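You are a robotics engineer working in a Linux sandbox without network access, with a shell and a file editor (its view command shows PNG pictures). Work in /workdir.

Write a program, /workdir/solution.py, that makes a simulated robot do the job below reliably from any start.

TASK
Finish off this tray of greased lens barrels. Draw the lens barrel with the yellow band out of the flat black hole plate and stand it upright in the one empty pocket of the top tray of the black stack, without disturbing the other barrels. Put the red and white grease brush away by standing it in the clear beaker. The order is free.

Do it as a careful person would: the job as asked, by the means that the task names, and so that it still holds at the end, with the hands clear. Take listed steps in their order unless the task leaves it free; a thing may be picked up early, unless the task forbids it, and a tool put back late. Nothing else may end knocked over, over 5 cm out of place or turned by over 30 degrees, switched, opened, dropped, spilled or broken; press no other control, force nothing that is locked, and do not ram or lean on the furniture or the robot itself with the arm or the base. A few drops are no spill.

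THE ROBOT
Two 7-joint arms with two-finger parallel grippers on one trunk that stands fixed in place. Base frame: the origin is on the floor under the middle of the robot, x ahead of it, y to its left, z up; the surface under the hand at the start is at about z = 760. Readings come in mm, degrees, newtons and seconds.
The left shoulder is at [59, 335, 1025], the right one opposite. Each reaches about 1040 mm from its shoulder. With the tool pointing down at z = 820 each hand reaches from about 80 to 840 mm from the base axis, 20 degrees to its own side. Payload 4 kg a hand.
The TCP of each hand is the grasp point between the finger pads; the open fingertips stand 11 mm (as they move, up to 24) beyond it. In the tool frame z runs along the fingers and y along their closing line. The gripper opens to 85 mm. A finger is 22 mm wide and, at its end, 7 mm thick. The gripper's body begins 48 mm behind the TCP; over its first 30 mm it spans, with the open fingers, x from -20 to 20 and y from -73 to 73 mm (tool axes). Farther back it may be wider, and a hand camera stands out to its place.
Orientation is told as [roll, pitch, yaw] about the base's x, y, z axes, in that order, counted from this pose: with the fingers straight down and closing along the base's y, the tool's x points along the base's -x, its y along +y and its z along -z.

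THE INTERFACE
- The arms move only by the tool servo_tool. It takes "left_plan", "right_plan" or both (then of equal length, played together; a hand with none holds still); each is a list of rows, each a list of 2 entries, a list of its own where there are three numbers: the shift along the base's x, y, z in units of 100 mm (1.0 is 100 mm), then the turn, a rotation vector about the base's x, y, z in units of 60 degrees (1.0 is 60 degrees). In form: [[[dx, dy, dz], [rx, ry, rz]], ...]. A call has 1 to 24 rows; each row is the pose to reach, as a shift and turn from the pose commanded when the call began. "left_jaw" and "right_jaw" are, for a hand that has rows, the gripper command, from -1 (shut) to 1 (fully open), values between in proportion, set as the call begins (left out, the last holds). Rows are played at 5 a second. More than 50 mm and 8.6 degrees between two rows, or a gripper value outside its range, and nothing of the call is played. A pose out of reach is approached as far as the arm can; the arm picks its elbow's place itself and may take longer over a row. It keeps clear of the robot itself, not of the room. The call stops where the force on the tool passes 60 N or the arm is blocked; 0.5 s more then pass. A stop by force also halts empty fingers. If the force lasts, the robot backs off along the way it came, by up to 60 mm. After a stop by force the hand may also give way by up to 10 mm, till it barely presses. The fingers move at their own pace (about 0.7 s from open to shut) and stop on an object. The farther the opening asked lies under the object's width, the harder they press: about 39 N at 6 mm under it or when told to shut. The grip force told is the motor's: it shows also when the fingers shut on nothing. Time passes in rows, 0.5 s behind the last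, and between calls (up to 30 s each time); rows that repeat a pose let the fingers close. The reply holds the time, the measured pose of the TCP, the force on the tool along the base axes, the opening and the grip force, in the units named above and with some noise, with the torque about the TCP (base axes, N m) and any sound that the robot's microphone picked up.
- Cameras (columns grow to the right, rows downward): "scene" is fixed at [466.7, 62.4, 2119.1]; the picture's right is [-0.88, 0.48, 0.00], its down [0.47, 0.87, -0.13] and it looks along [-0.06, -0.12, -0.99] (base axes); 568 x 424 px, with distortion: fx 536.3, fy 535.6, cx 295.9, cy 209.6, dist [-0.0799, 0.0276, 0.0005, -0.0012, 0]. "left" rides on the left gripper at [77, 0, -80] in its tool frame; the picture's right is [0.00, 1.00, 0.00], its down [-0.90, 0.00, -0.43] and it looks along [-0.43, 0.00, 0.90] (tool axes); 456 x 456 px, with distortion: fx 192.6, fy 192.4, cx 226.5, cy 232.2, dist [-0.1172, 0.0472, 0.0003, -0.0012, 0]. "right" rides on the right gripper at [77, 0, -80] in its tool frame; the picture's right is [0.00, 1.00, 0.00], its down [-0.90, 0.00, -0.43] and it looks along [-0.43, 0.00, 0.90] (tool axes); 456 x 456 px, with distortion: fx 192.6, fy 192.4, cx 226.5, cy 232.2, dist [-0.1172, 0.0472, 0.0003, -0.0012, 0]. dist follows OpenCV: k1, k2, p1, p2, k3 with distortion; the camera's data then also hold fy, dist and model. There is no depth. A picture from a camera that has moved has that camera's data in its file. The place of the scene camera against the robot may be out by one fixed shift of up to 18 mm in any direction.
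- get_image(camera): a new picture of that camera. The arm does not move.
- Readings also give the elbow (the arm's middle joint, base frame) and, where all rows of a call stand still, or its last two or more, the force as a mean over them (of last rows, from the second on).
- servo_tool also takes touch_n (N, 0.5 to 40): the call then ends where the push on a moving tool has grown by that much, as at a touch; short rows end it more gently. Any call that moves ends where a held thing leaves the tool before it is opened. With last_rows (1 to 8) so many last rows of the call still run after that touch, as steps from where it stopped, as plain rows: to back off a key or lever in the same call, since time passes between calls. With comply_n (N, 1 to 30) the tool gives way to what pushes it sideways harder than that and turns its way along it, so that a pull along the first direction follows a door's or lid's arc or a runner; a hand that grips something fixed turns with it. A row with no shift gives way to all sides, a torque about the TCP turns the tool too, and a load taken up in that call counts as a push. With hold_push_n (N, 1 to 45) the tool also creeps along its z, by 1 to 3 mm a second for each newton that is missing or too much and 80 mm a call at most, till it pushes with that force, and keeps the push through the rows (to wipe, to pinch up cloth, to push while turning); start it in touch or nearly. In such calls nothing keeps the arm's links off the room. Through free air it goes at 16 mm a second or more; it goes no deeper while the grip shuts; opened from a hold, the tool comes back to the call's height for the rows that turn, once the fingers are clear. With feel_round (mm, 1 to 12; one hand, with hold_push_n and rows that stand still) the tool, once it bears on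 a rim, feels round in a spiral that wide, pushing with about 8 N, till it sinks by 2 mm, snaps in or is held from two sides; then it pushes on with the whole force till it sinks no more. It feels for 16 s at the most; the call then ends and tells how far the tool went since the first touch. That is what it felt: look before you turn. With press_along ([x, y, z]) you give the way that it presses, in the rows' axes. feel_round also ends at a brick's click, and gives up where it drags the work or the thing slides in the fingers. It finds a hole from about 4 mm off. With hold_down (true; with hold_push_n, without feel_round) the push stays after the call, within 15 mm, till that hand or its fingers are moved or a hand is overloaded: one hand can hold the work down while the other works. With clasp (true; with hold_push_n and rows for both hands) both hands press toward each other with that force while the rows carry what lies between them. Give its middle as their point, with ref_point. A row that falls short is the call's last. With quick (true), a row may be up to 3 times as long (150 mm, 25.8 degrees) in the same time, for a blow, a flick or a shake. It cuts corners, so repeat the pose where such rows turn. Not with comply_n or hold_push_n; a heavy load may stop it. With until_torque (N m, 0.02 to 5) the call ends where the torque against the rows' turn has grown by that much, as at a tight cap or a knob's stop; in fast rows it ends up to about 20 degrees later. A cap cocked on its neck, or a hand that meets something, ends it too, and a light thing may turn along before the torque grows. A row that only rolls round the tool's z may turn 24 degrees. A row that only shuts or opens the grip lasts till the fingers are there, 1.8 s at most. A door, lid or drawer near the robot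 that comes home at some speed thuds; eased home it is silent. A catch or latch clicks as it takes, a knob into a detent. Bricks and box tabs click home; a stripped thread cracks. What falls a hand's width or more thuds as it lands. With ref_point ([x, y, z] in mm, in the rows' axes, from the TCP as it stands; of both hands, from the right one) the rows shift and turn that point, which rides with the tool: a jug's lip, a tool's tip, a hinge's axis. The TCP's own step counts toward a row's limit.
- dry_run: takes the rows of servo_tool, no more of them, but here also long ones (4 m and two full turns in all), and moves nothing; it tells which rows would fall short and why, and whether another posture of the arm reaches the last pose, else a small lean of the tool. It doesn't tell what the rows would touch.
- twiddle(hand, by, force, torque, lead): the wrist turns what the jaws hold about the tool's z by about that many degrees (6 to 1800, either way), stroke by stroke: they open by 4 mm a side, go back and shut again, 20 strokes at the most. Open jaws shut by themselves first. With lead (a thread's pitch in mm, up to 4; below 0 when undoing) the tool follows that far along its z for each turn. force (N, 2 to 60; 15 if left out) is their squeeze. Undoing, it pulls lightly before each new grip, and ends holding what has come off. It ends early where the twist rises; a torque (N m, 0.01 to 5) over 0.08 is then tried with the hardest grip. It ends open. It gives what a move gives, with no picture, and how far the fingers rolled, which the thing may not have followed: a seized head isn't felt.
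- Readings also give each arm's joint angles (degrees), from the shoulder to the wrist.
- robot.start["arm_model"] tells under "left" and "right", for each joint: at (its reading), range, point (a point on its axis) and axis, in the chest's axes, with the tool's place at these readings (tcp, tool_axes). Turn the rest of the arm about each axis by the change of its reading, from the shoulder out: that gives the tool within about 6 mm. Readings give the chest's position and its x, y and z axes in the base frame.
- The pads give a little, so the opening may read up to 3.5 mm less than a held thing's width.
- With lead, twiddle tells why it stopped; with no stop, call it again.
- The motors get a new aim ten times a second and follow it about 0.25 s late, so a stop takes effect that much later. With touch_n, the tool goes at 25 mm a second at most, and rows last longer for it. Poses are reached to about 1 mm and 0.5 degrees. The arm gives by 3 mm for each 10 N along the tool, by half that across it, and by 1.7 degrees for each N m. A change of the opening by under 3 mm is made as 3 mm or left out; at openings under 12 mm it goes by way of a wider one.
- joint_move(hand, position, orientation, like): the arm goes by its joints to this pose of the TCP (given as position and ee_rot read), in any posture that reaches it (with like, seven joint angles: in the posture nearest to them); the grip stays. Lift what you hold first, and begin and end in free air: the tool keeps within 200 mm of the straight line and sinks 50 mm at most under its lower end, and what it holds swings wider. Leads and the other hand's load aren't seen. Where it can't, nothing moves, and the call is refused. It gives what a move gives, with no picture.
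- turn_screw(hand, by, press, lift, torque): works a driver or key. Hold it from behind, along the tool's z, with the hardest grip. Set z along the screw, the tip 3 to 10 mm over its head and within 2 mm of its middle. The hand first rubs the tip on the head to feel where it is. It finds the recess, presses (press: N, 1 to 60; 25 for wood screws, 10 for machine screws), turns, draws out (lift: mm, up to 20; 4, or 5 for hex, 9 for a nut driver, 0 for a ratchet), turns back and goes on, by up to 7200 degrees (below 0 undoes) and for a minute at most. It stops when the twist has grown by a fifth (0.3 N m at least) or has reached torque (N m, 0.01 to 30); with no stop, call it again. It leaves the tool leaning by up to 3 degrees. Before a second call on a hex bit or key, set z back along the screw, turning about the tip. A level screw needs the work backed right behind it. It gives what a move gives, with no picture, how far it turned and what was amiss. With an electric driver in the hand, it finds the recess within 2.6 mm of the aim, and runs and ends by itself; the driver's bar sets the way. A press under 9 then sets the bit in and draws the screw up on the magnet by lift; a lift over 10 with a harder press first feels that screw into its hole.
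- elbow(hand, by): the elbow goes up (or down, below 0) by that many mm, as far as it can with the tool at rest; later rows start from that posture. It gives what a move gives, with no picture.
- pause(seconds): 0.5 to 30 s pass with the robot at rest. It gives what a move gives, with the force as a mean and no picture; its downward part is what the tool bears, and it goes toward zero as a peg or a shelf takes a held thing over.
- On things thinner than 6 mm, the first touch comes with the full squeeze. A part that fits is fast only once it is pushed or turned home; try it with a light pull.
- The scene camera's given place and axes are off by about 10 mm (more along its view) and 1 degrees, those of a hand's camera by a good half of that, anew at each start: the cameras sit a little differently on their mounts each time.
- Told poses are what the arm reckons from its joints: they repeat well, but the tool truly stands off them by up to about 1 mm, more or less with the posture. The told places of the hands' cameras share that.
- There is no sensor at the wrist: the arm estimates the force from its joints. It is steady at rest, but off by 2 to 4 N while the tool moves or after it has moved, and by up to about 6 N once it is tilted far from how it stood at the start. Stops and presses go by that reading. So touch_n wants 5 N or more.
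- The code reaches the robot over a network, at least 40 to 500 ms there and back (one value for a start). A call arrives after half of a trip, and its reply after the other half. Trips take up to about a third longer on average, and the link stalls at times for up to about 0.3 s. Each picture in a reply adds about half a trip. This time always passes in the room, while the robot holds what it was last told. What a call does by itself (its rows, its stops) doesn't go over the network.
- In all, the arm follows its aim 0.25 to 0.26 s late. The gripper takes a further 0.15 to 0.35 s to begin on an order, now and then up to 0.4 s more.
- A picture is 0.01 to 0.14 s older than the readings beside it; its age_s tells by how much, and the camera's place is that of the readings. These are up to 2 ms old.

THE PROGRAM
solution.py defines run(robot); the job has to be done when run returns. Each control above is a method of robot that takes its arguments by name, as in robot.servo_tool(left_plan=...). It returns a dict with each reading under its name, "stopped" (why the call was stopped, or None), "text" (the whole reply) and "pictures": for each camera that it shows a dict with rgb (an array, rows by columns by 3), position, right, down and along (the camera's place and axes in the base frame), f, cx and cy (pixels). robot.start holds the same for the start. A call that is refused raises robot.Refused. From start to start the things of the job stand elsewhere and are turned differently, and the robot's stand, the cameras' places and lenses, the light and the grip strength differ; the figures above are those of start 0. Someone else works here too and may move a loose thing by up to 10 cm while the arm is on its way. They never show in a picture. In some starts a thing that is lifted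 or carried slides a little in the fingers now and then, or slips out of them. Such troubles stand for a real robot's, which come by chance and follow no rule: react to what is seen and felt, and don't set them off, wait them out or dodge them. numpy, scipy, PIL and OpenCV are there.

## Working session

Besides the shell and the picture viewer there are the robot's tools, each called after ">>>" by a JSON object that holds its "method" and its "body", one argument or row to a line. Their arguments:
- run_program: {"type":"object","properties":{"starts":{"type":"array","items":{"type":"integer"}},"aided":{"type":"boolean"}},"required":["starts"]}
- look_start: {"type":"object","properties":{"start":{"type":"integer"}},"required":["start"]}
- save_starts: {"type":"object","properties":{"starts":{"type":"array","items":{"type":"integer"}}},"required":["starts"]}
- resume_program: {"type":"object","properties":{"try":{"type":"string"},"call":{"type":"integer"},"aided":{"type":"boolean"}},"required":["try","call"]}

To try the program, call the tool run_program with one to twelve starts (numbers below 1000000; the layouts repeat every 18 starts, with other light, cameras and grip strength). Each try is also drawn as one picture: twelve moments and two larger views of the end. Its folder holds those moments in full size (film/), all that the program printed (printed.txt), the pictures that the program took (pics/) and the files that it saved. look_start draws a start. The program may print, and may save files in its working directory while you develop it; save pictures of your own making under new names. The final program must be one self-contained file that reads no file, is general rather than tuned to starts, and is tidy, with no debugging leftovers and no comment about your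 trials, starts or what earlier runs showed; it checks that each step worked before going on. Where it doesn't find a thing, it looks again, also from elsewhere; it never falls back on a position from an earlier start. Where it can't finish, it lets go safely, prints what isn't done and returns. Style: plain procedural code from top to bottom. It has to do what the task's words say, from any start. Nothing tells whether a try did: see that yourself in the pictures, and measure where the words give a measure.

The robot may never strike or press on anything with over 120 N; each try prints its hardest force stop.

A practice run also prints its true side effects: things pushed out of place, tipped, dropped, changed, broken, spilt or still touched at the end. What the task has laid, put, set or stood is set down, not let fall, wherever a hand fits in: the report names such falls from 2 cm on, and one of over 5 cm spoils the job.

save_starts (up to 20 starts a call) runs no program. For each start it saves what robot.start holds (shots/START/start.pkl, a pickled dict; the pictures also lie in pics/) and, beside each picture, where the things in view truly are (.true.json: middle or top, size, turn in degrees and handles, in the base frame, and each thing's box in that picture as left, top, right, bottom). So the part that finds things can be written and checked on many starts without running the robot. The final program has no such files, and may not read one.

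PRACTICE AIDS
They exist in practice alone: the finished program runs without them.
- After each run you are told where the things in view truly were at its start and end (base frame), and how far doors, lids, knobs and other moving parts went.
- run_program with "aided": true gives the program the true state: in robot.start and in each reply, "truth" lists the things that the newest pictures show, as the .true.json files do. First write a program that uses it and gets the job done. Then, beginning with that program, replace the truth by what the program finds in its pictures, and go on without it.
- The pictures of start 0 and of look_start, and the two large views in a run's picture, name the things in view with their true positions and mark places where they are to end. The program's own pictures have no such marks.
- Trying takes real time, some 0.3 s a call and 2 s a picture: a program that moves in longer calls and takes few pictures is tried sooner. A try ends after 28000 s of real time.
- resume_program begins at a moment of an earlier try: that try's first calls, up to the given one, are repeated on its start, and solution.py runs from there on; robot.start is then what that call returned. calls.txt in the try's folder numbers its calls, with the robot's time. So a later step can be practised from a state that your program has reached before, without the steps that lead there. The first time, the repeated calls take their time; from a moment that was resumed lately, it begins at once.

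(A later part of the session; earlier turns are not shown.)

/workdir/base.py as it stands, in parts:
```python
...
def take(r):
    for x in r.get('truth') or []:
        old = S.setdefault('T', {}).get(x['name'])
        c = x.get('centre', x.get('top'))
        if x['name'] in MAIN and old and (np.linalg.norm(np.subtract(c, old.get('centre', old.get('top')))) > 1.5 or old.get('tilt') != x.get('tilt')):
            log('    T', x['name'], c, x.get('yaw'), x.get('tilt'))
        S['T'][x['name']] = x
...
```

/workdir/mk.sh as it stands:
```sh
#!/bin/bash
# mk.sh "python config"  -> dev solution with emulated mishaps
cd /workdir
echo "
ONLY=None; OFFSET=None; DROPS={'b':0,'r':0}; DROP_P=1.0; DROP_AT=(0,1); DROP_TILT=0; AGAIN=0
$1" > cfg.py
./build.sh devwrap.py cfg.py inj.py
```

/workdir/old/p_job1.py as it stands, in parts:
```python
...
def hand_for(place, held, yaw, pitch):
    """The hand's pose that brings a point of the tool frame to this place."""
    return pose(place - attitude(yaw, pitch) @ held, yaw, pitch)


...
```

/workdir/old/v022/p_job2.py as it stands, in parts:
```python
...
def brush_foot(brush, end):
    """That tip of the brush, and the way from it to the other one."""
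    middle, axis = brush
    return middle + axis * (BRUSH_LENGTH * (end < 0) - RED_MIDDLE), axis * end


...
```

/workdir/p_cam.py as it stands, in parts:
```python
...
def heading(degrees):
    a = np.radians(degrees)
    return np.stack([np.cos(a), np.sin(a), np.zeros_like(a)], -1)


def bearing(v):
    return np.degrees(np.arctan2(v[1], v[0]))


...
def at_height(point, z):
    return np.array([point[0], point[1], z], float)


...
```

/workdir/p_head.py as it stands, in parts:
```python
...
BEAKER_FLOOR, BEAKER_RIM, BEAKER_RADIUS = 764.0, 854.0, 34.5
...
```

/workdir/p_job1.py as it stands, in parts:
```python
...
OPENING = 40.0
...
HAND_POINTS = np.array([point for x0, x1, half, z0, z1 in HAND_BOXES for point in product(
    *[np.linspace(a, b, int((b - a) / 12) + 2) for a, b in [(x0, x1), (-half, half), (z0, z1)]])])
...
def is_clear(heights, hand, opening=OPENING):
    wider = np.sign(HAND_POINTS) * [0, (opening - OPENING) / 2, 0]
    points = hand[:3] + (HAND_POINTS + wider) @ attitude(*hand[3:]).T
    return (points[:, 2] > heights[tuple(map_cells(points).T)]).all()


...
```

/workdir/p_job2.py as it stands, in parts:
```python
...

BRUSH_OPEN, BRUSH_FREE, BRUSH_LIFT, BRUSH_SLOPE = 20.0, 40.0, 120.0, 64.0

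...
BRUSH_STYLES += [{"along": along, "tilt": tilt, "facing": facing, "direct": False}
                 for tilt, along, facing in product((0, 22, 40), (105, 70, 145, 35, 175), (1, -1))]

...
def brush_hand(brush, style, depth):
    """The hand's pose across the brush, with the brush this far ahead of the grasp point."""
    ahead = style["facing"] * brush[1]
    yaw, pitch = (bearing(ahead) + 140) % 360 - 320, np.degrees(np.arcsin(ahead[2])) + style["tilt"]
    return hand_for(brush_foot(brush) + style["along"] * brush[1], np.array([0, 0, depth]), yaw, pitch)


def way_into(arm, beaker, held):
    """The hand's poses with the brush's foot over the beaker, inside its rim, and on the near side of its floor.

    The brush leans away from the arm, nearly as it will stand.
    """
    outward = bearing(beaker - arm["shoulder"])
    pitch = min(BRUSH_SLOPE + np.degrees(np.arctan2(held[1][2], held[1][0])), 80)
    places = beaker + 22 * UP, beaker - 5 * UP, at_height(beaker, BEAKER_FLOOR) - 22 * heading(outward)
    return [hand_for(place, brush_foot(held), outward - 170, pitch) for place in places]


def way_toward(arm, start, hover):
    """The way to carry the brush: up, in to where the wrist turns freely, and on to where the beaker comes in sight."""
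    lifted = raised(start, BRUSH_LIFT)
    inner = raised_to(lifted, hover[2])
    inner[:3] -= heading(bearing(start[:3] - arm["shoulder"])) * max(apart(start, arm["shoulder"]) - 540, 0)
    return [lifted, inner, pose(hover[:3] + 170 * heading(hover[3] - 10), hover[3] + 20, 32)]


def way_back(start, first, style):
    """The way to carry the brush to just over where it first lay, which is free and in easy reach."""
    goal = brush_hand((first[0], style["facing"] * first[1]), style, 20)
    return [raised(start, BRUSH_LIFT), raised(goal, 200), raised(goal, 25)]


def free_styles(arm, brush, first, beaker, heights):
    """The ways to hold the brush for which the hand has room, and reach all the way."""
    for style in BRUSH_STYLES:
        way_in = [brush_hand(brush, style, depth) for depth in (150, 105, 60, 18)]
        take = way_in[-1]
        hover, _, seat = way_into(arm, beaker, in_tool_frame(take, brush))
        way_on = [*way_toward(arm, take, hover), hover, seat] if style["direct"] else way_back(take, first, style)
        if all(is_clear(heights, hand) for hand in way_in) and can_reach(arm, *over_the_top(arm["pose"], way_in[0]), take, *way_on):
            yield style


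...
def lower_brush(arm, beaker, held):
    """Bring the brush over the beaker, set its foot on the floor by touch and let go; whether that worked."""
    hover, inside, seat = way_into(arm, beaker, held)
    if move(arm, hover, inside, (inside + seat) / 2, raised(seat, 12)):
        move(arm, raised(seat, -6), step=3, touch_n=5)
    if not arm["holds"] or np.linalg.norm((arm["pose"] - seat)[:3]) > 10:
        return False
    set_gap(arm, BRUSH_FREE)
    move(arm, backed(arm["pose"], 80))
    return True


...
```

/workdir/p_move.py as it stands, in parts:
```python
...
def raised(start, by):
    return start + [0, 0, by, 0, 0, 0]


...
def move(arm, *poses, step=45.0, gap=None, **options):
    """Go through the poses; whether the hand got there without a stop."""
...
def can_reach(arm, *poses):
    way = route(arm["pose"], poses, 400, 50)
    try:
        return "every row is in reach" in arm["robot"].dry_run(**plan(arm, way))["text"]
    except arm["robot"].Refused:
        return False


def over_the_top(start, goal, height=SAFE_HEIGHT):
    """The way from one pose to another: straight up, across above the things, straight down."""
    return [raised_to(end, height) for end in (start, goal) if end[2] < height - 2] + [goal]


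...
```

>>> {"method": "run_program", "body": {
  "starts": [1101,1102,1103,1104,1105,1106,1107,1108,1109,1110,1111,1112],
  "aided": true
}}

```text
start 1101: the program ran to its end; ended at 184 s after 94 calls; force stops 0; side effects: none; picture: runs/031_start1101/film.png
truly, at the start (base frame, mm): sample lens barrel middle [484.0, 44.0, 790.0], turned -90.0 degrees; front right pocket top [488.0, 167.0, 854.0], turned -77.0 degrees; grease brush middle [434.0, -211.0, 764.0], turned 65.0 degrees; beaker top [803.0, -165.0, 764.0], turned 170.0 degrees; folded white wipe middle [407.0, -141.0, 765.0], its own corners [[411.0, -79.0, 761.0], [404.0, -79.0, 762.0], [400.0, -81.0, 763.0], [411.0, -83.0, 764.0]], 28% lying open; grease dish middle [527.0, -186.0, 773.0], turned -90.0 degrees; white wrapping paper middle [547.0, -180.0, 768.0], its own corners [[510.0, -48.0, 788.0], [412.0, -227.0, 760.0], [582.0, -310.0, 772.0], [675.0, -141.0, 781.0]], 96% lying open; lens barrel middle [478.0, 211.0, 872.0], turned -90.0 degrees; black mesh dust cover middle [462.0, -371.0, 794.0], its own corners [[397.0, -328.0, 762.0], [358.0, -426.0, 763.0], [556.0, -469.0, 765.0], [554.0, -278.0, 762.0]], 65% lying open; lens barrel middle [564.0, 4.0, 790.0], turned -6.0 degrees; lens barrel middle [533.0, 178.0, 872.0], turned -90.0 degrees; lens barrel middle [468.0, 255.0, 872.0], turned -90.0 degrees; lens barrel middle [523.0, 222.0, 872.0], turned -90.0 degrees; earthing lead middle [338.0, -190.0, 717.0]; lens barrel middle [592.0, 1.0, 790.0], turned -127.0 degrees; lens barrel middle [434.0, 78.0, 790.0], turned -150.0 degrees
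truly, at the end (base frame, mm): sample lens barrel middle [488.0, 168.0, 872.0], turned -90.0 degrees; front right pocket top [488.0, 167.0, 854.0], turned -77.0 degrees; grease brush middle [827.0, -154.0, 854.0], turned 22.0 degrees; beaker top [803.0, -165.0, 764.0], turned 170.0 degrees; lens barrel middle [458.0, 299.0, 872.0], turned -90.0 degrees; lens barrel middle [503.0, 309.0, 872.0], turned -90.0 degrees; lens barrel middle [548.0, 320.0, 872.0], turned -90.0 degrees; lens barrel middle [468.0, 255.0, 872.0], turned -90.0 degrees; lens barrel middle [513.0, 265.0, 872.0], turned -90.0 degrees; greased lens barrel middle [592.0, 330.0, 872.0], turned -136.0 degrees; lens barrel middle [558.0, 276.0, 872.0], turned -90.0 degrees; greased lens barrel middle [602.0, 286.0, 872.0], turned -128.0 degrees; lens barrel middle [478.0, 211.0, 872.0], turned -90.0 degrees; lens barrel middle [523.0, 222.0, 872.0], turned -90.0 degrees; greased lens barrel middle [637.0, 340.0, 872.0], turned 155.0 degrees; top blister tray middle [562.0, 254.0, 862.0], turned -77.0 degrees
truly, parts that move: loupe case lid turns from 0 (shut) to 100 (open) degrees: -0 at the start, -0 to -0 on the way, -0 at the end; bench scale tare button slides from 0 (shut) to 2 (open) mm: -0 at the start, -0 to -0 on the way, -0 at the end
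t 184 pics 36 takes 1/1 pokes 1

start 1102: the program ran to its end; ended at 169 s after 94 calls; force stops 0; side effects: none; picture: runs/031_start1102/film.png
truly, at the start (base frame, mm): sample lens barrel middle [534.0, 44.0, 790.0], turned -90.0 degrees; front right pocket top [538.0, 167.0, 854.0], turned -77.0 degrees; grease brush middle [484.0, -211.0, 764.0], turned 65.0 degrees; beaker top [801.0, -131.0, 764.0], turned 103.0 degrees; lens barrel middle [528.0, 211.0, 872.0], turned -90.0 degrees; lens barrel middle [518.0, 255.0, 872.0], turned -90.0 degrees; lens barrel middle [508.0, 299.0, 872.0], turned -90.0 degrees; lens barrel middle [573.0, 222.0, 872.0], turned -90.0 degrees; lens barrel middle [583.0, 178.0, 872.0], turned -90.0 degrees; lens barrel middle [563.0, 266.0, 872.0], turned -90.0 degrees; lens barrel middle [553.0, 309.0, 872.0], turned -90.0 degrees; lens barrel middle [618.0, 232.0, 872.0], turned -90.0 degrees; lens barrel middle [628.0, 188.0, 872.0], turned -90.0 degrees; lens barrel middle [608.0, 276.0, 872.0], turned -90.0 degrees; top blister tray middle [612.0, 254.0, 862.0], turned -77.0 degrees; lens barrel middle [598.0, 320.0, 872.0], turned -90.0 degrees
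truly, at the end (base frame, mm): sample lens barrel middle [538.0, 168.0, 872.0], turned -90.0 degrees; front right pocket top [538.0, 167.0, 854.0], turned -77.0 degrees; grease brush middle [823.0, -116.0, 855.0], turned 26.0 degrees; beaker top [801.0, -131.0, 764.0], turned 103.0 degrees; lens barrel middle [508.0, 299.0, 872.0], turned -90.0 degrees; lens barrel middle [553.0, 309.0, 872.0], turned -90.0 degrees; lens barrel middle [518.0, 255.0, 872.0], turned -90.0 degrees; lens barrel middle [598.0, 320.0, 872.0], turned -90.0 degrees; lens barrel middle [563.0, 265.0, 872.0], turned -90.0 degrees; lens barrel middle [608.0, 276.0, 872.0], turned -90.0 degrees; greased lens barrel middle [642.0, 330.0, 872.0], turned -136.0 degrees; lens barrel middle [528.0, 211.0, 872.0], turned -90.0 degrees; lens barrel middle [573.0, 222.0, 872.0], turned -90.0 degrees; black mesh dust cover middle [512.0, -371.0, 794.0], its own corners [[447.0, -328.0, 762.0], [408.0, -426.0, 763.0], [606.0, -469.0, 765.0], [604.0, -278.0, 762.0]], 65% lying open; clear tray cover middle [519.0, -609.0, 858.0], turned -100.0 degrees; top blister tray middle [612.0, 254.0, 862.0], turned -77.0 degrees
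t 169 pics 36 takes 1/1 pokes 1

start 1103: the program ran to its end; ended at 203 s after 94 calls; force stops 0; side effects: none; picture: runs/031_start1103/film.png
truly, at the start (base frame, mm): sample lens barrel middle [584.0, 94.0, 790.0], turned -90.0 degrees; front right pocket top [588.0, 217.0, 854.0], turned -77.0 degrees; grease brush middle [534.0, -161.0, 764.0], turned 65.0 degrees; beaker top [850.0, -120.0, 764.0], turned -90.0 degrees; lens barrel middle [578.0, 261.0, 872.0], turned -90.0 degrees; lens barrel middle [568.0, 305.0, 872.0], turned -90.0 degrees; lens barrel middle [633.0, 228.0, 872.0], turned -90.0 degrees; lens barrel middle [623.0, 272.0, 872.0], turned -90.0 degrees; lens barrel middle [558.0, 349.0, 872.0], turned -90.0 degrees; lens barrel middle [613.0, 315.0, 872.0], turned -90.0 degrees; lens barrel middle [534.0, 128.0, 790.0], turned -150.0 degrees; lens barrel middle [678.0, 238.0, 872.0], turned -90.0 degrees; folded white wipe middle [507.0, -91.0, 765.0], its own corners [[511.0, -29.0, 761.0], [504.0, -29.0, 762.0], [500.0, -31.0, 763.0], [511.0, -33.0, 764.0]], 28% lying open; lens barrel middle [603.0, 359.0, 872.0], turned -90.0 degrees; lens barrel middle [668.0, 282.0, 872.0], turned -90.0 degrees; lens barrel middle [658.0, 326.0, 872.0], turned -90.0 degrees
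truly, at the end (base frame, mm): sample lens barrel middle [588.0, 218.0, 872.0], turned -90.0 degrees; front right pocket top [588.0, 217.0, 854.0], turned -77.0 degrees; grease brush middle [873.0, -107.0, 854.0], turned 24.0 degrees; beaker top [850.0, -120.0, 764.0], turned -90.0 degrees; lens barrel middle [558.0, 349.0, 872.0], turned -90.0 degrees; lens barrel middle [568.0, 305.0, 872.0], turned -90.0 degrees; lens barrel middle [603.0, 359.0, 872.0], turned -90.0 degrees; lens barrel middle [613.0, 315.0, 872.0], turned -90.0 degrees; lens barrel middle [578.0, 261.0, 872.0], turned -90.0 degrees; lens barrel middle [648.0, 370.0, 872.0], turned -90.0 degrees; clear tray cover middle [569.0, -559.0, 858.0], turned -100.0 degrees; lens barrel middle [623.0, 272.0, 872.0], turned -90.0 degrees; clear tray cover middle [569.0, -559.0, 850.0], turned -100.0 degrees; lens barrel middle [658.0, 326.0, 872.0], turned -90.0 degrees; clear tray cover middle [569.0, -559.0, 841.0], turned -100.0 degrees; clear tray cover middle [569.0, -558.0, 833.0], turned -100.0 degrees
truly, parts that move: loupe case lid turns from 0 (shut) to 100 (open) degrees: -0 at the start, -0 to -0 on the way, -0 at the end
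t 203 pics 36 takes 1/1 pokes 1

start 1104: the program ran to its end; ended at 171 s after 94 calls; force stops 0; side effects: none; picture: runs/031_start1104/film.png
truly, at the start (base frame, mm): sample lens barrel middle [484.0, 44.0, 790.0], turned -90.0 degrees; front right pocket top [488.0, 167.0, 854.0], turned -77.0 degrees; grease brush middle [434.0, -211.0, 764.0], turned 65.0 degrees; beaker top [795.0, -164.0, 764.0], turned 173.0 degrees; lens barrel middle [478.0, 211.0, 872.0], turned -90.0 degrees; lens barrel middle [468.0, 255.0, 872.0], turned -90.0 degrees; lens barrel middle [533.0, 178.0, 872.0], turned -90.0 degrees; lens barrel middle [523.0, 222.0, 872.0], turned -90.0 degrees; lens barrel middle [513.0, 265.0, 872.0], turned -90.0 degrees; lens barrel middle [458.0, 299.0, 872.0], turned -90.0 degrees; lens barrel middle [578.0, 188.0, 872.0], turned -90.0 degrees; lens barrel middle [568.0, 232.0, 872.0], turned -90.0 degrees; lens barrel middle [503.0, 309.0, 872.0], turned -90.0 degrees; lens barrel middle [558.0, 276.0, 872.0], turned -90.0 degrees; top blister tray middle [562.0, 253.0, 862.0], turned -77.0 degrees; lens barrel middle [548.0, 320.0, 872.0], turned -90.0 degrees
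truly, at the end (base frame, mm): sample lens barrel middle [488.0, 167.0, 872.0], turned -90.0 degrees; front right pocket top [488.0, 167.0, 854.0], turned -77.0 degrees; grease brush middle [819.0, -154.0, 854.0], turned 22.0 degrees; beaker top [795.0, -164.0, 764.0], turned 173.0 degrees; lens barrel middle [458.0, 299.0, 872.0], turned -90.0 degrees; lens barrel middle [503.0, 309.0, 872.0], turned -90.0 degrees; lens barrel middle [548.0, 320.0, 872.0], turned -90.0 degrees; lens barrel middle [468.0, 255.0, 872.0], turned -90.0 degrees; lens barrel middle [513.0, 265.0, 872.0], turned -90.0 degrees; greased lens barrel middle [592.0, 330.0, 872.0], turned -136.0 degrees; lens barrel middle [558.0, 276.0, 872.0], turned -90.0 degrees; greased lens barrel middle [602.0, 286.0, 872.0], turned -128.0 degrees; lens barrel middle [478.0, 211.0, 872.0], turned -90.0 degrees; lens barrel middle [523.0, 222.0, 872.0], turned -90.0 degrees; greased lens barrel middle [637.0, 340.0, 872.0], turned 155.0 degrees; top blister tray middle [562.0, 253.0, 862.0], turned -77.0 degrees
truly, parts that move: bench scale tare button slides from 0 (shut) to 2 (open) mm: -0 at the start, -0 to -0 on the way, -0 at the end
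t 171 pics 36 takes 1/1 pokes 1

start 1105: the program ran to its end; ended at 177 s after 94 calls; force stops 0; side effects: none; picture: runs/031_start1105/film.png
truly, at the start (base frame, mm): sample lens barrel middle [534.0, 94.0, 790.0], turned -90.0 degrees; front right pocket top [538.0, 217.0, 854.0], turned -77.0 degrees; grease brush middle [484.0, -161.0, 764.0], turned 65.0 degrees; beaker top [873.0, -122.0, 764.0], turned -146.0 degrees; lens barrel middle [528.0, 261.0, 872.0], turned -90.0 degrees; lens barrel middle [518.0, 305.0, 872.0], turned -90.0 degrees; lens barrel middle [583.0, 228.0, 872.0], turned -90.0 degrees; lens barrel middle [573.0, 272.0, 872.0], turned -90.0 degrees; lens barrel middle [508.0, 349.0, 872.0], turned -90.0 degrees; lens barrel middle [563.0, 316.0, 872.0], turned -90.0 degrees; lens barrel middle [628.0, 238.0, 872.0], turned -90.0 degrees; lens barrel middle [553.0, 359.0, 872.0], turned -90.0 degrees; lens barrel middle [618.0, 282.0, 872.0], turned -90.0 degrees; lens barrel middle [608.0, 326.0, 872.0], turned -90.0 degrees; lens barrel middle [484.0, 128.0, 790.0], turned -150.0 degrees; top blister tray middle [612.0, 304.0, 862.0], turned -77.0 degrees
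truly, at the end (base frame, mm): sample lens barrel middle [537.0, 217.0, 872.0], turned -90.0 degrees; front right pocket top [538.0, 217.0, 854.0], turned -77.0 degrees; grease brush middle [897.0, -106.0, 853.0], turned 24.0 degrees; beaker top [873.0, -122.0, 764.0], turned -146.0 degrees; lens barrel middle [508.0, 349.0, 872.0], turned -90.0 degrees; lens barrel middle [553.0, 359.0, 872.0], turned -90.0 degrees; lens barrel middle [518.0, 305.0, 872.0], turned -90.0 degrees; lens barrel middle [563.0, 315.0, 872.0], turned -90.0 degrees; lens barrel middle [598.0, 370.0, 872.0], turned -90.0 degrees; lens barrel middle [528.0, 261.0, 872.0], turned -90.0 degrees; lens barrel middle [608.0, 326.0, 872.0], turned -90.0 degrees; lens barrel middle [573.0, 272.0, 872.0], turned -90.0 degrees; clear tray cover middle [519.0, -559.0, 858.0], turned -100.0 degrees; greased lens barrel middle [642.0, 380.0, 872.0], turned -136.0 degrees; clear tray cover middle [519.0, -559.0, 850.0], turned -100.0 degrees; top blister tray middle [612.0, 304.0, 862.0], turned -77.0 degrees
truly, parts that move: bench scale tare button slides from 0 (shut) to 2 (open) mm: -0 at the start, -0 to -0 on the way, -0 at the end
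112 ['stand_brush'] right short
t 177 pics 36 takes 1/1 pokes 1

start 1106: the program ran to its end; ended at 194 s after 117 calls; force stops 0; side effects: none; picture: runs/031_start1106/film.png
truly, at the start (base frame, mm): sample lens barrel middle [484.0, 44.0, 790.0], turned -90.0 degrees; front right pocket top [488.0, 167.0, 854.0], turned -77.0 degrees; grease brush middle [434.0, -211.0, 764.0], turned 65.0 degrees; beaker top [750.0, -170.0, 764.0], turned -90.0 degrees; lens barrel middle [478.0, 211.0, 872.0], turned -90.0 degrees; lens barrel middle [533.0, 178.0, 872.0], turned -90.0 degrees; lens barrel middle [468.0, 255.0, 872.0], turned -90.0 degrees; lens barrel middle [523.0, 222.0, 872.0], turned -90.0 degrees; lens barrel middle [513.0, 265.0, 872.0], turned -90.0 degrees; lens barrel middle [578.0, 188.0, 872.0], turned -90.0 degrees; lens barrel middle [458.0, 299.0, 872.0], turned -90.0 degrees; lens barrel middle [568.0, 232.0, 872.0], turned -90.0 degrees; lens barrel middle [503.0, 309.0, 872.0], turned -90.0 degrees; lens barrel middle [558.0, 276.0, 872.0], turned -90.0 degrees; top blister tray middle [562.0, 253.0, 862.0], turned -77.0 degrees; greased lens barrel middle [622.0, 198.0, 872.0], turned -137.0 degrees
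truly, at the end (base frame, mm): sample lens barrel middle [489.0, 165.0, 872.0], turned -148.0 degrees; front right pocket top [488.0, 167.0, 854.0], turned -77.0 degrees; grease brush middle [773.0, -157.0, 854.0], turned 26.0 degrees; beaker top [750.0, -170.0, 764.0], turned -90.0 degrees; lens barrel middle [458.0, 299.0, 872.0], turned -90.0 degrees; lens barrel middle [503.0, 309.0, 872.0], turned -90.0 degrees; lens barrel middle [548.0, 320.0, 872.0], turned -90.0 degrees; lens barrel middle [468.0, 255.0, 872.0], turned -90.0 degrees; lens barrel middle [513.0, 265.0, 872.0], turned -90.0 degrees; greased lens barrel middle [592.0, 330.0, 872.0], turned -136.0 degrees; lens barrel middle [558.0, 276.0, 872.0], turned -90.0 degrees; greased lens barrel middle [602.0, 286.0, 872.0], turned -128.0 degrees; lens barrel middle [478.0, 211.0, 872.0], turned -90.0 degrees; lens barrel middle [523.0, 222.0, 872.0], turned -90.0 degrees; greased lens barrel middle [637.0, 340.0, 872.0], turned 154.0 degrees; top blister tray middle [562.0, 253.0, 862.0], turned -77.0 degrees
49 ['carry_barrel'] stopped in row 7 (left hand): the held thing left the tool; the commanded pose i
t 194 pics 45 takes 2/1 pokes 1

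start 1107: the program ran to its end; ended at 158 s after 94 calls; force stops 0; side effects: none; picture: runs/031_start1107/film.png
truly, at the start (base frame, mm): sample lens barrel middle [484.0, -6.0, 790.0], turned -90.0 degrees; front right pocket top [488.0, 117.0, 854.0], turned -77.0 degrees; grease brush middle [434.0, -261.0, 764.0], turned 65.0 degrees; beaker top [750.0, -220.0, 764.0], turned -90.0 degrees; black mesh dust cover middle [462.0, -421.0, 794.0], its own corners [[397.0, -378.0, 762.0], [358.0, -476.0, 763.0], [556.0, -520.0, 765.0], [554.0, -328.0, 762.0]], 65% lying open; lens barrel middle [478.0, 161.0, 872.0], turned -90.0 degrees; lens barrel middle [468.0, 205.0, 872.0], turned -90.0 degrees; lens barrel middle [533.0, 128.0, 872.0], turned -90.0 degrees; lens barrel middle [523.0, 172.0, 872.0], turned -90.0 degrees; grease dish middle [527.0, -236.0, 773.0], turned -90.0 degrees; lens barrel middle [458.0, 249.0, 872.0], turned -90.0 degrees; folded white wipe middle [407.0, -191.0, 765.0], its own corners [[411.0, -129.0, 761.0], [404.0, -129.0, 762.0], [400.0, -131.0, 763.0], [411.0, -133.0, 764.0]], 28% lying open; lens barrel middle [513.0, 215.0, 872.0], turned -90.0 degrees; white wrapping paper middle [547.0, -230.0, 768.0], its own corners [[510.0, -98.0, 788.0], [412.0, -277.0, 760.0], [582.0, -360.0, 772.0], [675.0, -191.0, 781.0]], 96% lying open; lens barrel middle [578.0, 138.0, 872.0], turned -90.0 degrees; lens barrel middle [568.0, 182.0, 872.0], turned -90.0 degrees
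truly, at the end (base frame, mm): sample lens barrel middle [489.0, 117.0, 872.0], turned -90.0 degrees; front right pocket top [488.0, 117.0, 854.0], turned -77.0 degrees; grease brush middle [774.0, -207.0, 855.0], turned 20.0 degrees; beaker top [750.0, -220.0, 764.0], turned -90.0 degrees; lens barrel middle [503.0, 259.0, 872.0], turned -90.0 degrees; lens barrel middle [458.0, 249.0, 872.0], turned -90.0 degrees; lens barrel middle [548.0, 270.0, 872.0], turned -90.0 degrees; greased lens barrel middle [592.0, 280.0, 872.0], turned -136.0 degrees; lens barrel middle [513.0, 215.0, 872.0], turned -90.0 degrees; lens barrel middle [468.0, 205.0, 872.0], turned -90.0 degrees; lens barrel middle [558.0, 226.0, 872.0], turned -90.0 degrees; black mesh dust cover middle [461.0, -422.0, 793.0], its own corners [[396.0, -378.0, 762.0], [359.0, -484.0, 762.0], [556.0, -520.0, 765.0], [555.0, -329.0, 762.0]], 66% lying open; greased lens barrel middle [637.0, 290.0, 872.0], turned 155.0 degrees; greased lens barrel middle [602.0, 236.0, 872.0], turned -128.0 degrees; top blister tray middle [562.0, 203.0, 862.0], turned -77.0 degrees; lens barrel middle [523.0, 172.0, 872.0], turned -90.0 degrees
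truly, parts that move: loupe case lid turns from 0 (shut) to 100 (open) degrees: -0 at the start, -0 to -0 on the way, -0 at the end
t 158 pics 36 takes 1/1 pokes 1

start 1108: the program ran to its end; ended at 179 s after 94 calls; force stops 0; side effects: none; picture: runs/031_start1108/film.png
truly, at the start (base frame, mm): sample lens barrel middle [484.0, 44.0, 790.0], turned -90.0 degrees; front right pocket top [488.0, 167.0, 854.0], turned -77.0 degrees; grease brush middle [434.0, -211.0, 764.0], turned 65.0 degrees; beaker top [750.0, -170.0, 764.0], turned -90.0 degrees; lens barrel middle [478.0, 211.0, 872.0], turned -90.0 degrees; lens barrel middle [533.0, 178.0, 872.0], turned -90.0 degrees; lens barrel middle [523.0, 222.0, 872.0], turned -90.0 degrees; lens barrel middle [468.0, 255.0, 872.0], turned -90.0 degrees; lens barrel middle [513.0, 265.0, 872.0], turned -90.0 degrees; lens barrel middle [578.0, 188.0, 872.0], turned -90.0 degrees; lens barrel middle [568.0, 232.0, 872.0], turned -90.0 degrees; lens barrel middle [458.0, 299.0, 872.0], turned -90.0 degrees; top blister tray middle [562.0, 253.0, 862.0], turned -77.0 degrees; lens barrel middle [503.0, 309.0, 872.0], turned -90.0 degrees; lens barrel middle [558.0, 276.0, 872.0], turned -90.0 degrees; greased lens barrel middle [622.0, 198.0, 872.0], turned -137.0 degrees
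truly, at the end (base frame, mm): sample lens barrel middle [488.0, 167.0, 872.0], turned -81.0 degrees; front right pocket top [488.0, 167.0, 854.0], turned -77.0 degrees; grease brush middle [773.0, -157.0, 855.0], turned 22.0 degrees; beaker top [750.0, -170.0, 764.0], turned -90.0 degrees; lens barrel middle [458.0, 299.0, 872.0], turned -90.0 degrees; lens barrel middle [503.0, 309.0, 872.0], turned -90.0 degrees; lens barrel middle [548.0, 320.0, 872.0], turned -90.0 degrees; lens barrel middle [468.0, 255.0, 872.0], turned -90.0 degrees; lens barrel middle [513.0, 265.0, 872.0], turned -90.0 degrees; greased lens barrel middle [592.0, 330.0, 872.0], turned -136.0 degrees; lens barrel middle [558.0, 276.0, 872.0], turned -90.0 degrees; greased lens barrel middle [602.0, 286.0, 872.0], turned -128.0 degrees; lens barrel middle [478.0, 211.0, 872.0], turned -90.0 degrees; lens barrel middle [523.0, 222.0, 872.0], turned -90.0 degrees; greased lens barrel middle [637.0, 340.0, 872.0], turned 155.0 degrees; top blister tray middle [562.0, 253.0, 862.0], turned -77.0 degrees
t 178 pics 36 takes 1/1 pokes 1

start 1109: the program ran to its end; ended at 167 s after 94 calls; force stops 0; side effects: none; picture: runs/031_start1109/film.png
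truly, at the start (base frame, mm): sample lens barrel middle [534.0, 94.0, 790.0], turned -90.0 degrees; front right pocket top [538.0, 217.0, 854.0], turned -77.0 degrees; grease brush middle [484.0, -161.0, 764.0], turned 65.0 degrees; beaker top [800.0, -120.0, 764.0], turned -90.0 degrees; lens barrel middle [528.0, 261.0, 872.0], turned -90.0 degrees; lens barrel middle [518.0, 305.0, 872.0], turned -90.0 degrees; lens barrel middle [583.0, 228.0, 872.0], turned -90.0 degrees; lens barrel middle [573.0, 272.0, 872.0], turned -90.0 degrees; lens barrel middle [508.0, 349.0, 872.0], turned -90.0 degrees; lens barrel middle [563.0, 316.0, 872.0], turned -90.0 degrees; lens barrel middle [628.0, 238.0, 872.0], turned -90.0 degrees; lens barrel middle [618.0, 282.0, 872.0], turned -90.0 degrees; lens barrel middle [553.0, 359.0, 872.0], turned -90.0 degrees; lens barrel middle [484.0, 128.0, 790.0], turned -150.0 degrees; lens barrel middle [608.0, 326.0, 872.0], turned -90.0 degrees; top blister tray middle [612.0, 304.0, 862.0], turned -77.0 degrees
truly, at the end (base frame, mm): sample lens barrel middle [538.0, 217.0, 872.0], turned -75.0 degrees; front right pocket top [538.0, 217.0, 854.0], turned -77.0 degrees; grease brush middle [823.0, -107.0, 854.0], turned 26.0 degrees; beaker top [800.0, -120.0, 764.0], turned -90.0 degrees; lens barrel middle [508.0, 349.0, 872.0], turned -90.0 degrees; lens barrel middle [553.0, 359.0, 872.0], turned -90.0 degrees; lens barrel middle [518.0, 305.0, 872.0], turned -90.0 degrees; lens barrel middle [563.0, 315.0, 872.0], turned -90.0 degrees; lens barrel middle [598.0, 370.0, 872.0], turned -90.0 degrees; lens barrel middle [528.0, 261.0, 872.0], turned -90.0 degrees; lens barrel middle [608.0, 326.0, 872.0], turned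 -90.0 degrees; lens barrel middle [573.0, 272.0, 872.0], turned -90.0 degrees; clear tray cover middle [519.0, -559.0, 858.0], turned -100.0 degrees; greased lens barrel middle [642.0, 380.0, 872.0], turned -136.0 degrees; clear tray cover middle [519.0, -559.0, 850.0], turned -100.0 degrees; top blister tray middle [612.0, 304.0, 862.0], turned -77.0 degrees
t 167 pics 36 takes 1/1 pokes 1

start 1110: the program ran to its end; ended at 188 s after 94 calls; force stops 0; side effects: none; picture: runs/031_start1110/film.png
truly, at the start (base frame, mm): sample lens barrel middle [534.0, 44.0, 790.0], turned -90.0 degrees; front right pocket top [538.0, 167.0, 854.0], turned -77.0 degrees; grease brush middle [484.0, -211.0, 764.0], turned 65.0 degrees; beaker top [858.0, -118.0, 764.0], turned -77.0 degrees; folded white wipe middle [457.0, -141.0, 765.0], its own corners [[461.0, -79.0, 761.0], [454.0, -79.0, 762.0], [450.0, -81.0, 763.0], [461.0, -83.0, 764.0]], 28% lying open; lens barrel middle [528.0, 211.0, 872.0], turned -90.0 degrees; lens barrel middle [518.0, 255.0, 872.0], turned -90.0 degrees; lens barrel middle [583.0, 178.0, 872.0], turned -90.0 degrees; grease dish middle [577.0, -186.0, 773.0], turned -90.0 degrees; lens barrel middle [573.0, 222.0, 872.0], turned -90.0 degrees; lens barrel middle [508.0, 299.0, 872.0], turned -90.0 degrees; white wrapping paper middle [597.0, -180.0, 768.0], its own corners [[560.0, -48.0, 788.0], [462.0, -227.0, 760.0], [632.0, -310.0, 772.0], [725.0, -141.0, 781.0]], 96% lying open; black mesh dust cover middle [512.0, -371.0, 794.0], its own corners [[447.0, -328.0, 762.0], [408.0, -426.0, 763.0], [606.0, -470.0, 765.0], [604.0, -278.0, 762.0]], 65% lying open; lens barrel middle [563.0, 265.0, 872.0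], turned -90.0 degrees; lens barrel middle [484.0, 78.0, 790.0], turned -150.0 degrees; earthing lead middle [388.0, -190.0, 717.0]
truly, at the end (base frame, mm): sample lens barrel middle [537.0, 167.0, 872.0], turned -75.0 degrees; front right pocket top [538.0, 167.0, 854.0], turned -77.0 degrees; grease brush middle [879.0, -102.0, 855.0], turned 26.0 degrees; beaker top [858.0, -118.0, 764.0], turned -77.0 degrees; lens barrel middle [508.0, 299.0, 872.0], turned -90.0 degrees; lens barrel middle [553.0, 309.0, 872.0], turned -90.0 degrees; lens barrel middle [518.0, 255.0, 872.0], turned -90.0 degrees; lens barrel middle [598.0, 320.0, 872.0], turned -90.0 degrees; lens barrel middle [563.0, 265.0, 872.0], turned -90.0 degrees; lens barrel middle [608.0, 276.0, 872.0], turned -90.0 degrees; lens barrel middle [528.0, 211.0, 872.0], turned -90.0 degrees; greased lens barrel middle [642.0, 330.0, 872.0], turned -136.0 degrees; lens barrel middle [573.0, 222.0, 872.0], turned -90.0 degrees; black mesh dust cover middle [511.0, -372.0, 793.0], its own corners [[447.0, -328.0, 762.0], [409.0, -434.0, 762.0], [606.0, -470.0, 765.0], [605.0, -279.0, 762.0]], 66% lying open; clear tray cover middle [519.0, -609.0, 858.0], turned -100.0 degrees; top blister tray middle [612.0, 253.0, 862.0], turned -77.0 degrees
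truly, parts that move: loupe case lid turns from 0 (shut) to 100 (open) degrees: -0 at the start, -0 to -0 on the way, -0 at the end; bench scale tare button slides from 0 (shut) to 2 (open) mm: -0 at the start, -0 to -0 on the way, -0 at the end
t 188 pics 36 takes 1/1 pokes 1

start 1111: the program ran to its end; ended at 195 s after 94 calls; force stops 0; side effects: none; picture: runs/031_start1111/film.png
truly, at the start (base frame, mm): sample lens barrel middle [534.0, -6.0, 790.0], turned -90.0 degrees; front right pocket top [538.0, 117.0, 854.0], turned -77.0 degrees; grease brush middle [484.0, -261.0, 764.0], turned 65.0 degrees; beaker top [800.0, -220.0, 764.0], turned -90.0 degrees; lens barrel middle [528.0, 161.0, 872.0], turned -90.0 degrees; lens barrel middle [518.0, 205.0, 872.0], turned -90.0 degrees; lens barrel middle [583.0, 128.0, 872.0], turned -90.0 degrees; lens barrel middle [573.0, 172.0, 872.0], turned -90.0 degrees; lens barrel middle [563.0, 215.0, 872.0], turned -90.0 degrees; lens barrel middle [508.0, 249.0, 872.0], turned -90.0 degrees; lens barrel middle [628.0, 138.0, 872.0], turned -90.0 degrees; lens barrel middle [618.0, 182.0, 872.0], turned -90.0 degrees; lens barrel middle [553.0, 259.0, 872.0], turned -90.0 degrees; lens barrel middle [608.0, 226.0, 872.0], turned -90.0 degrees; top blister tray middle [612.0, 203.0, 862.0], turned -77.0 degrees; lens barrel middle [484.0, 28.0, 790.0], turned -150.0 degrees
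truly, at the end (base frame, mm): sample lens barrel middle [538.0, 116.0, 872.0], turned -75.0 degrees; front right pocket top [538.0, 117.0, 854.0], turned -77.0 degrees; grease brush middle [824.0, -208.0, 855.0], turned 19.0 degrees; beaker top [800.0, -220.0, 764.0], turned -90.0 degrees; lens barrel middle [508.0, 249.0, 872.0], turned -90.0 degrees; lens barrel middle [553.0, 259.0, 872.0], turned -90.0 degrees; lens barrel middle [598.0, 270.0, 872.0], turned -90.0 degrees; lens barrel middle [518.0, 205.0, 872.0], turned -90.0 degrees; lens barrel middle [563.0, 215.0, 872.0], turned -90.0 degrees; black mesh dust cover middle [512.0, -421.0, 794.0], its own corners [[447.0, -378.0, 762.0], [408.0, -476.0, 763.0], [606.0, -520.0, 765.0], [604.0, -328.0, 762.0]], 65% lying open; greased lens barrel middle [642.0, 280.0, 872.0], turned -136.0 degrees; lens barrel middle [608.0, 226.0, 872.0], turned -90.0 degrees; lens barrel middle [528.0, 161.0, 872.0], turned -90.0 degrees; lens barrel middle [573.0, 172.0, 872.0], turned -90.0 degrees; greased lens barrel middle [652.0, 236.0, 872.0], turned -128.0 degrees; greased lens barrel middle [687.0, 290.0, 872.0], turned 154.0 degrees
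truly, parts that move: loupe case lid turns from 0 (shut) to 100 (open) degrees: -0 at the start, -0 to -0 on the way, -0 at the end
t 195 pics 36 takes 1/1 pokes 1

start 1112: the program ran to its end; ended at 160 s after 94 calls; force stops 0; side effects: none; picture: runs/031_start1112/film.png
truly, at the start (base frame, mm): sample lens barrel middle [434.0, 94.0, 790.0], turned -90.0 degrees; front right pocket top [438.0, 217.0, 854.0], turned -77.0 degrees; grease brush middle [384.0, -161.0, 764.0], turned 65.0 degrees; beaker top [751.0, -130.0, 764.0], turned -52.0 degrees; lens barrel middle [483.0, 228.0, 872.0], turned -90.0 degrees; lens barrel middle [428.0, 261.0, 872.0], turned -90.0 degrees; lens barrel middle [473.0, 272.0, 872.0], turned -90.0 degrees; lens barrel middle [528.0, 238.0, 872.0], turned -90.0 degrees; lens barrel middle [418.0, 305.0, 872.0], turned -90.0 degrees; lens barrel middle [518.0, 282.0, 872.0], turned -90.0 degrees; lens barrel middle [463.0, 315.0, 872.0], turned -90.0 degrees; greased lens barrel middle [572.0, 248.0, 872.0], turned -137.0 degrees; top blister tray middle [512.0, 303.0, 862.0], turned -77.0 degrees; lens barrel middle [508.0, 326.0, 872.0], turned -90.0 degrees; greased lens barrel middle [562.0, 292.0, 872.0], turned -8.0 degrees; lens barrel middle [408.0, 349.0, 872.0], turned -90.0 degrees
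truly, at the end (base frame, mm): sample lens barrel middle [438.0, 218.0, 872.0], turned -90.0 degrees; front right pocket top [438.0, 217.0, 854.0], turned -77.0 degrees; grease brush middle [773.0, -114.0, 855.0], turned 27.0 degrees; beaker top [751.0, -130.0, 764.0], turned -52.0 degrees; lens barrel middle [453.0, 359.0, 872.0], turned -90.0 degrees; lens barrel middle [498.0, 370.0, 872.0], turned -90.0 degrees; lens barrel middle [408.0, 349.0, 872.0], turned -90.0 degrees; lens barrel middle [463.0, 315.0, 872.0], turned -90.0 degrees; lens barrel middle [508.0, 326.0, 872.0], turned -90.0 degrees; greased lens barrel middle [542.0, 380.0, 872.0], turned -136.0 degrees; lens barrel middle [418.0, 305.0, 872.0], turned -90.0 degrees; greased lens barrel middle [552.0, 336.0, 872.0], turned -128.0 degrees; lens barrel middle [473.0, 272.0, 872.0], turned -90.0 degrees; top blister tray middle [512.0, 303.0, 862.0], turned -77.0 degrees; lens barrel middle [518.0, 282.0, 872.0], turned -90.0 degrees; greased lens barrel middle [587.0, 390.0, 872.0], turned 154.0 degrees
truly, parts that move: bench scale tare button slides from 0 (shut) to 2 (open) mm: -0 at the start, -0 to -0 on the way, -0 at the end
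t 160 pics 36 takes 1/1 pokes 1
```

```bash
cd /workdir && mkdir -p old/v031 && cp p_*.py old/v031/ && python3 - <<'PY'
s=open('p_job2.py').read()
s=s.replace('''BRUSH_OPEN, BRUSH_FREE, BRUSH_LIFT, BRUSH_SLOPE = 20.0, 40.0, 120.0, 64.0''','''BRUSH_OPEN, BRUSH_FREE, BRUSH_LIFT, MOST_TILT = 20.0, 40.0, 120.0, 45.0''')
s=s.replace('''product((0, 22, 40), (105, 70, 145, 35, 175), (1, -1))]''','''product((0, 22, 45, 68), (105, 70, 145, 35, 175, 16), (1, -1))]''')
a=s.index('def way_into'); b=s.index('def way_toward')
s=s[:a]+'''def way_into(arm, beaker, held):
    """The hand's poses with the brush's foot over the beaker, halfway down in it, and on the near side of its floor.

    The brush goes in nearly upright and ends leaning away from the arm, about as it will stand.
    """
    outward, tilt = bearing(beaker - arm["shoulder"]), np.degrees(np.arctan2(held[1][2], held[1][0]))
    return [hand_for(at_height(beaker, z) - nearer * heading(outward), brush_foot(held), outward - 170, min(slope + tilt, 80))
            for z, nearer, slope in [(BEAKER_RIM + 22, 8, 80), (BEAKER_RIM - 45, 12, 80), (BEAKER_FLOOR, 22, 64)]]


'''+s[b:]
s=s.replace('''    goal = brush_hand((first[0], style["facing"] * first[1]), style, 20)
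''','''    goal = brush_hand((first[0], style["facing"] * first[1]), dict(style, tilt=min(style["tilt"], MOST_TILT)), 20)
''')
s=s.replace('''        if all(is_clear(heights, hand) for hand in way_in) and can_reach(arm, *over_the_top(arm["pose"], way_in[0]), take, *way_on):
''','''        room = min(style["tilt"], take[4]) <= MOST_TILT and all(is_clear(heights, hand, BRUSH_OPEN) for hand in way_in)
        if room and can_reach(arm, *over_the_top(arm["pose"], way_in[0]), take, *way_on):
''')
s=s.replace('''    if move(arm, hover, inside, (inside + seat) / 2, raised(seat, 12)):''','''    if move(arm, hover, raised(hover, -20), inside, raised(seat, 12)):''')
open('p_job2.py','w').write(s)
s=open('p_job1.py').read()
s=s.replace('''    wider = np.sign(HAND_POINTS) * [0, (opening - OPENING) / 2, 0]
''','''    wider = np.sign(HAND_POINTS) * [0, (opening - OPENING) / 2, 0] * np.clip(1.2 + HAND_POINTS[:, 2:] / 83, 0, 1)
''')
open('p_job1.py','w').write(s)
PY
./mk.sh "ONLY='brush'; DROPS={'b':0,'r':1}; DROP_AT=(0.15,0.65); AGAIN=2"
```

```text
(no output)
```

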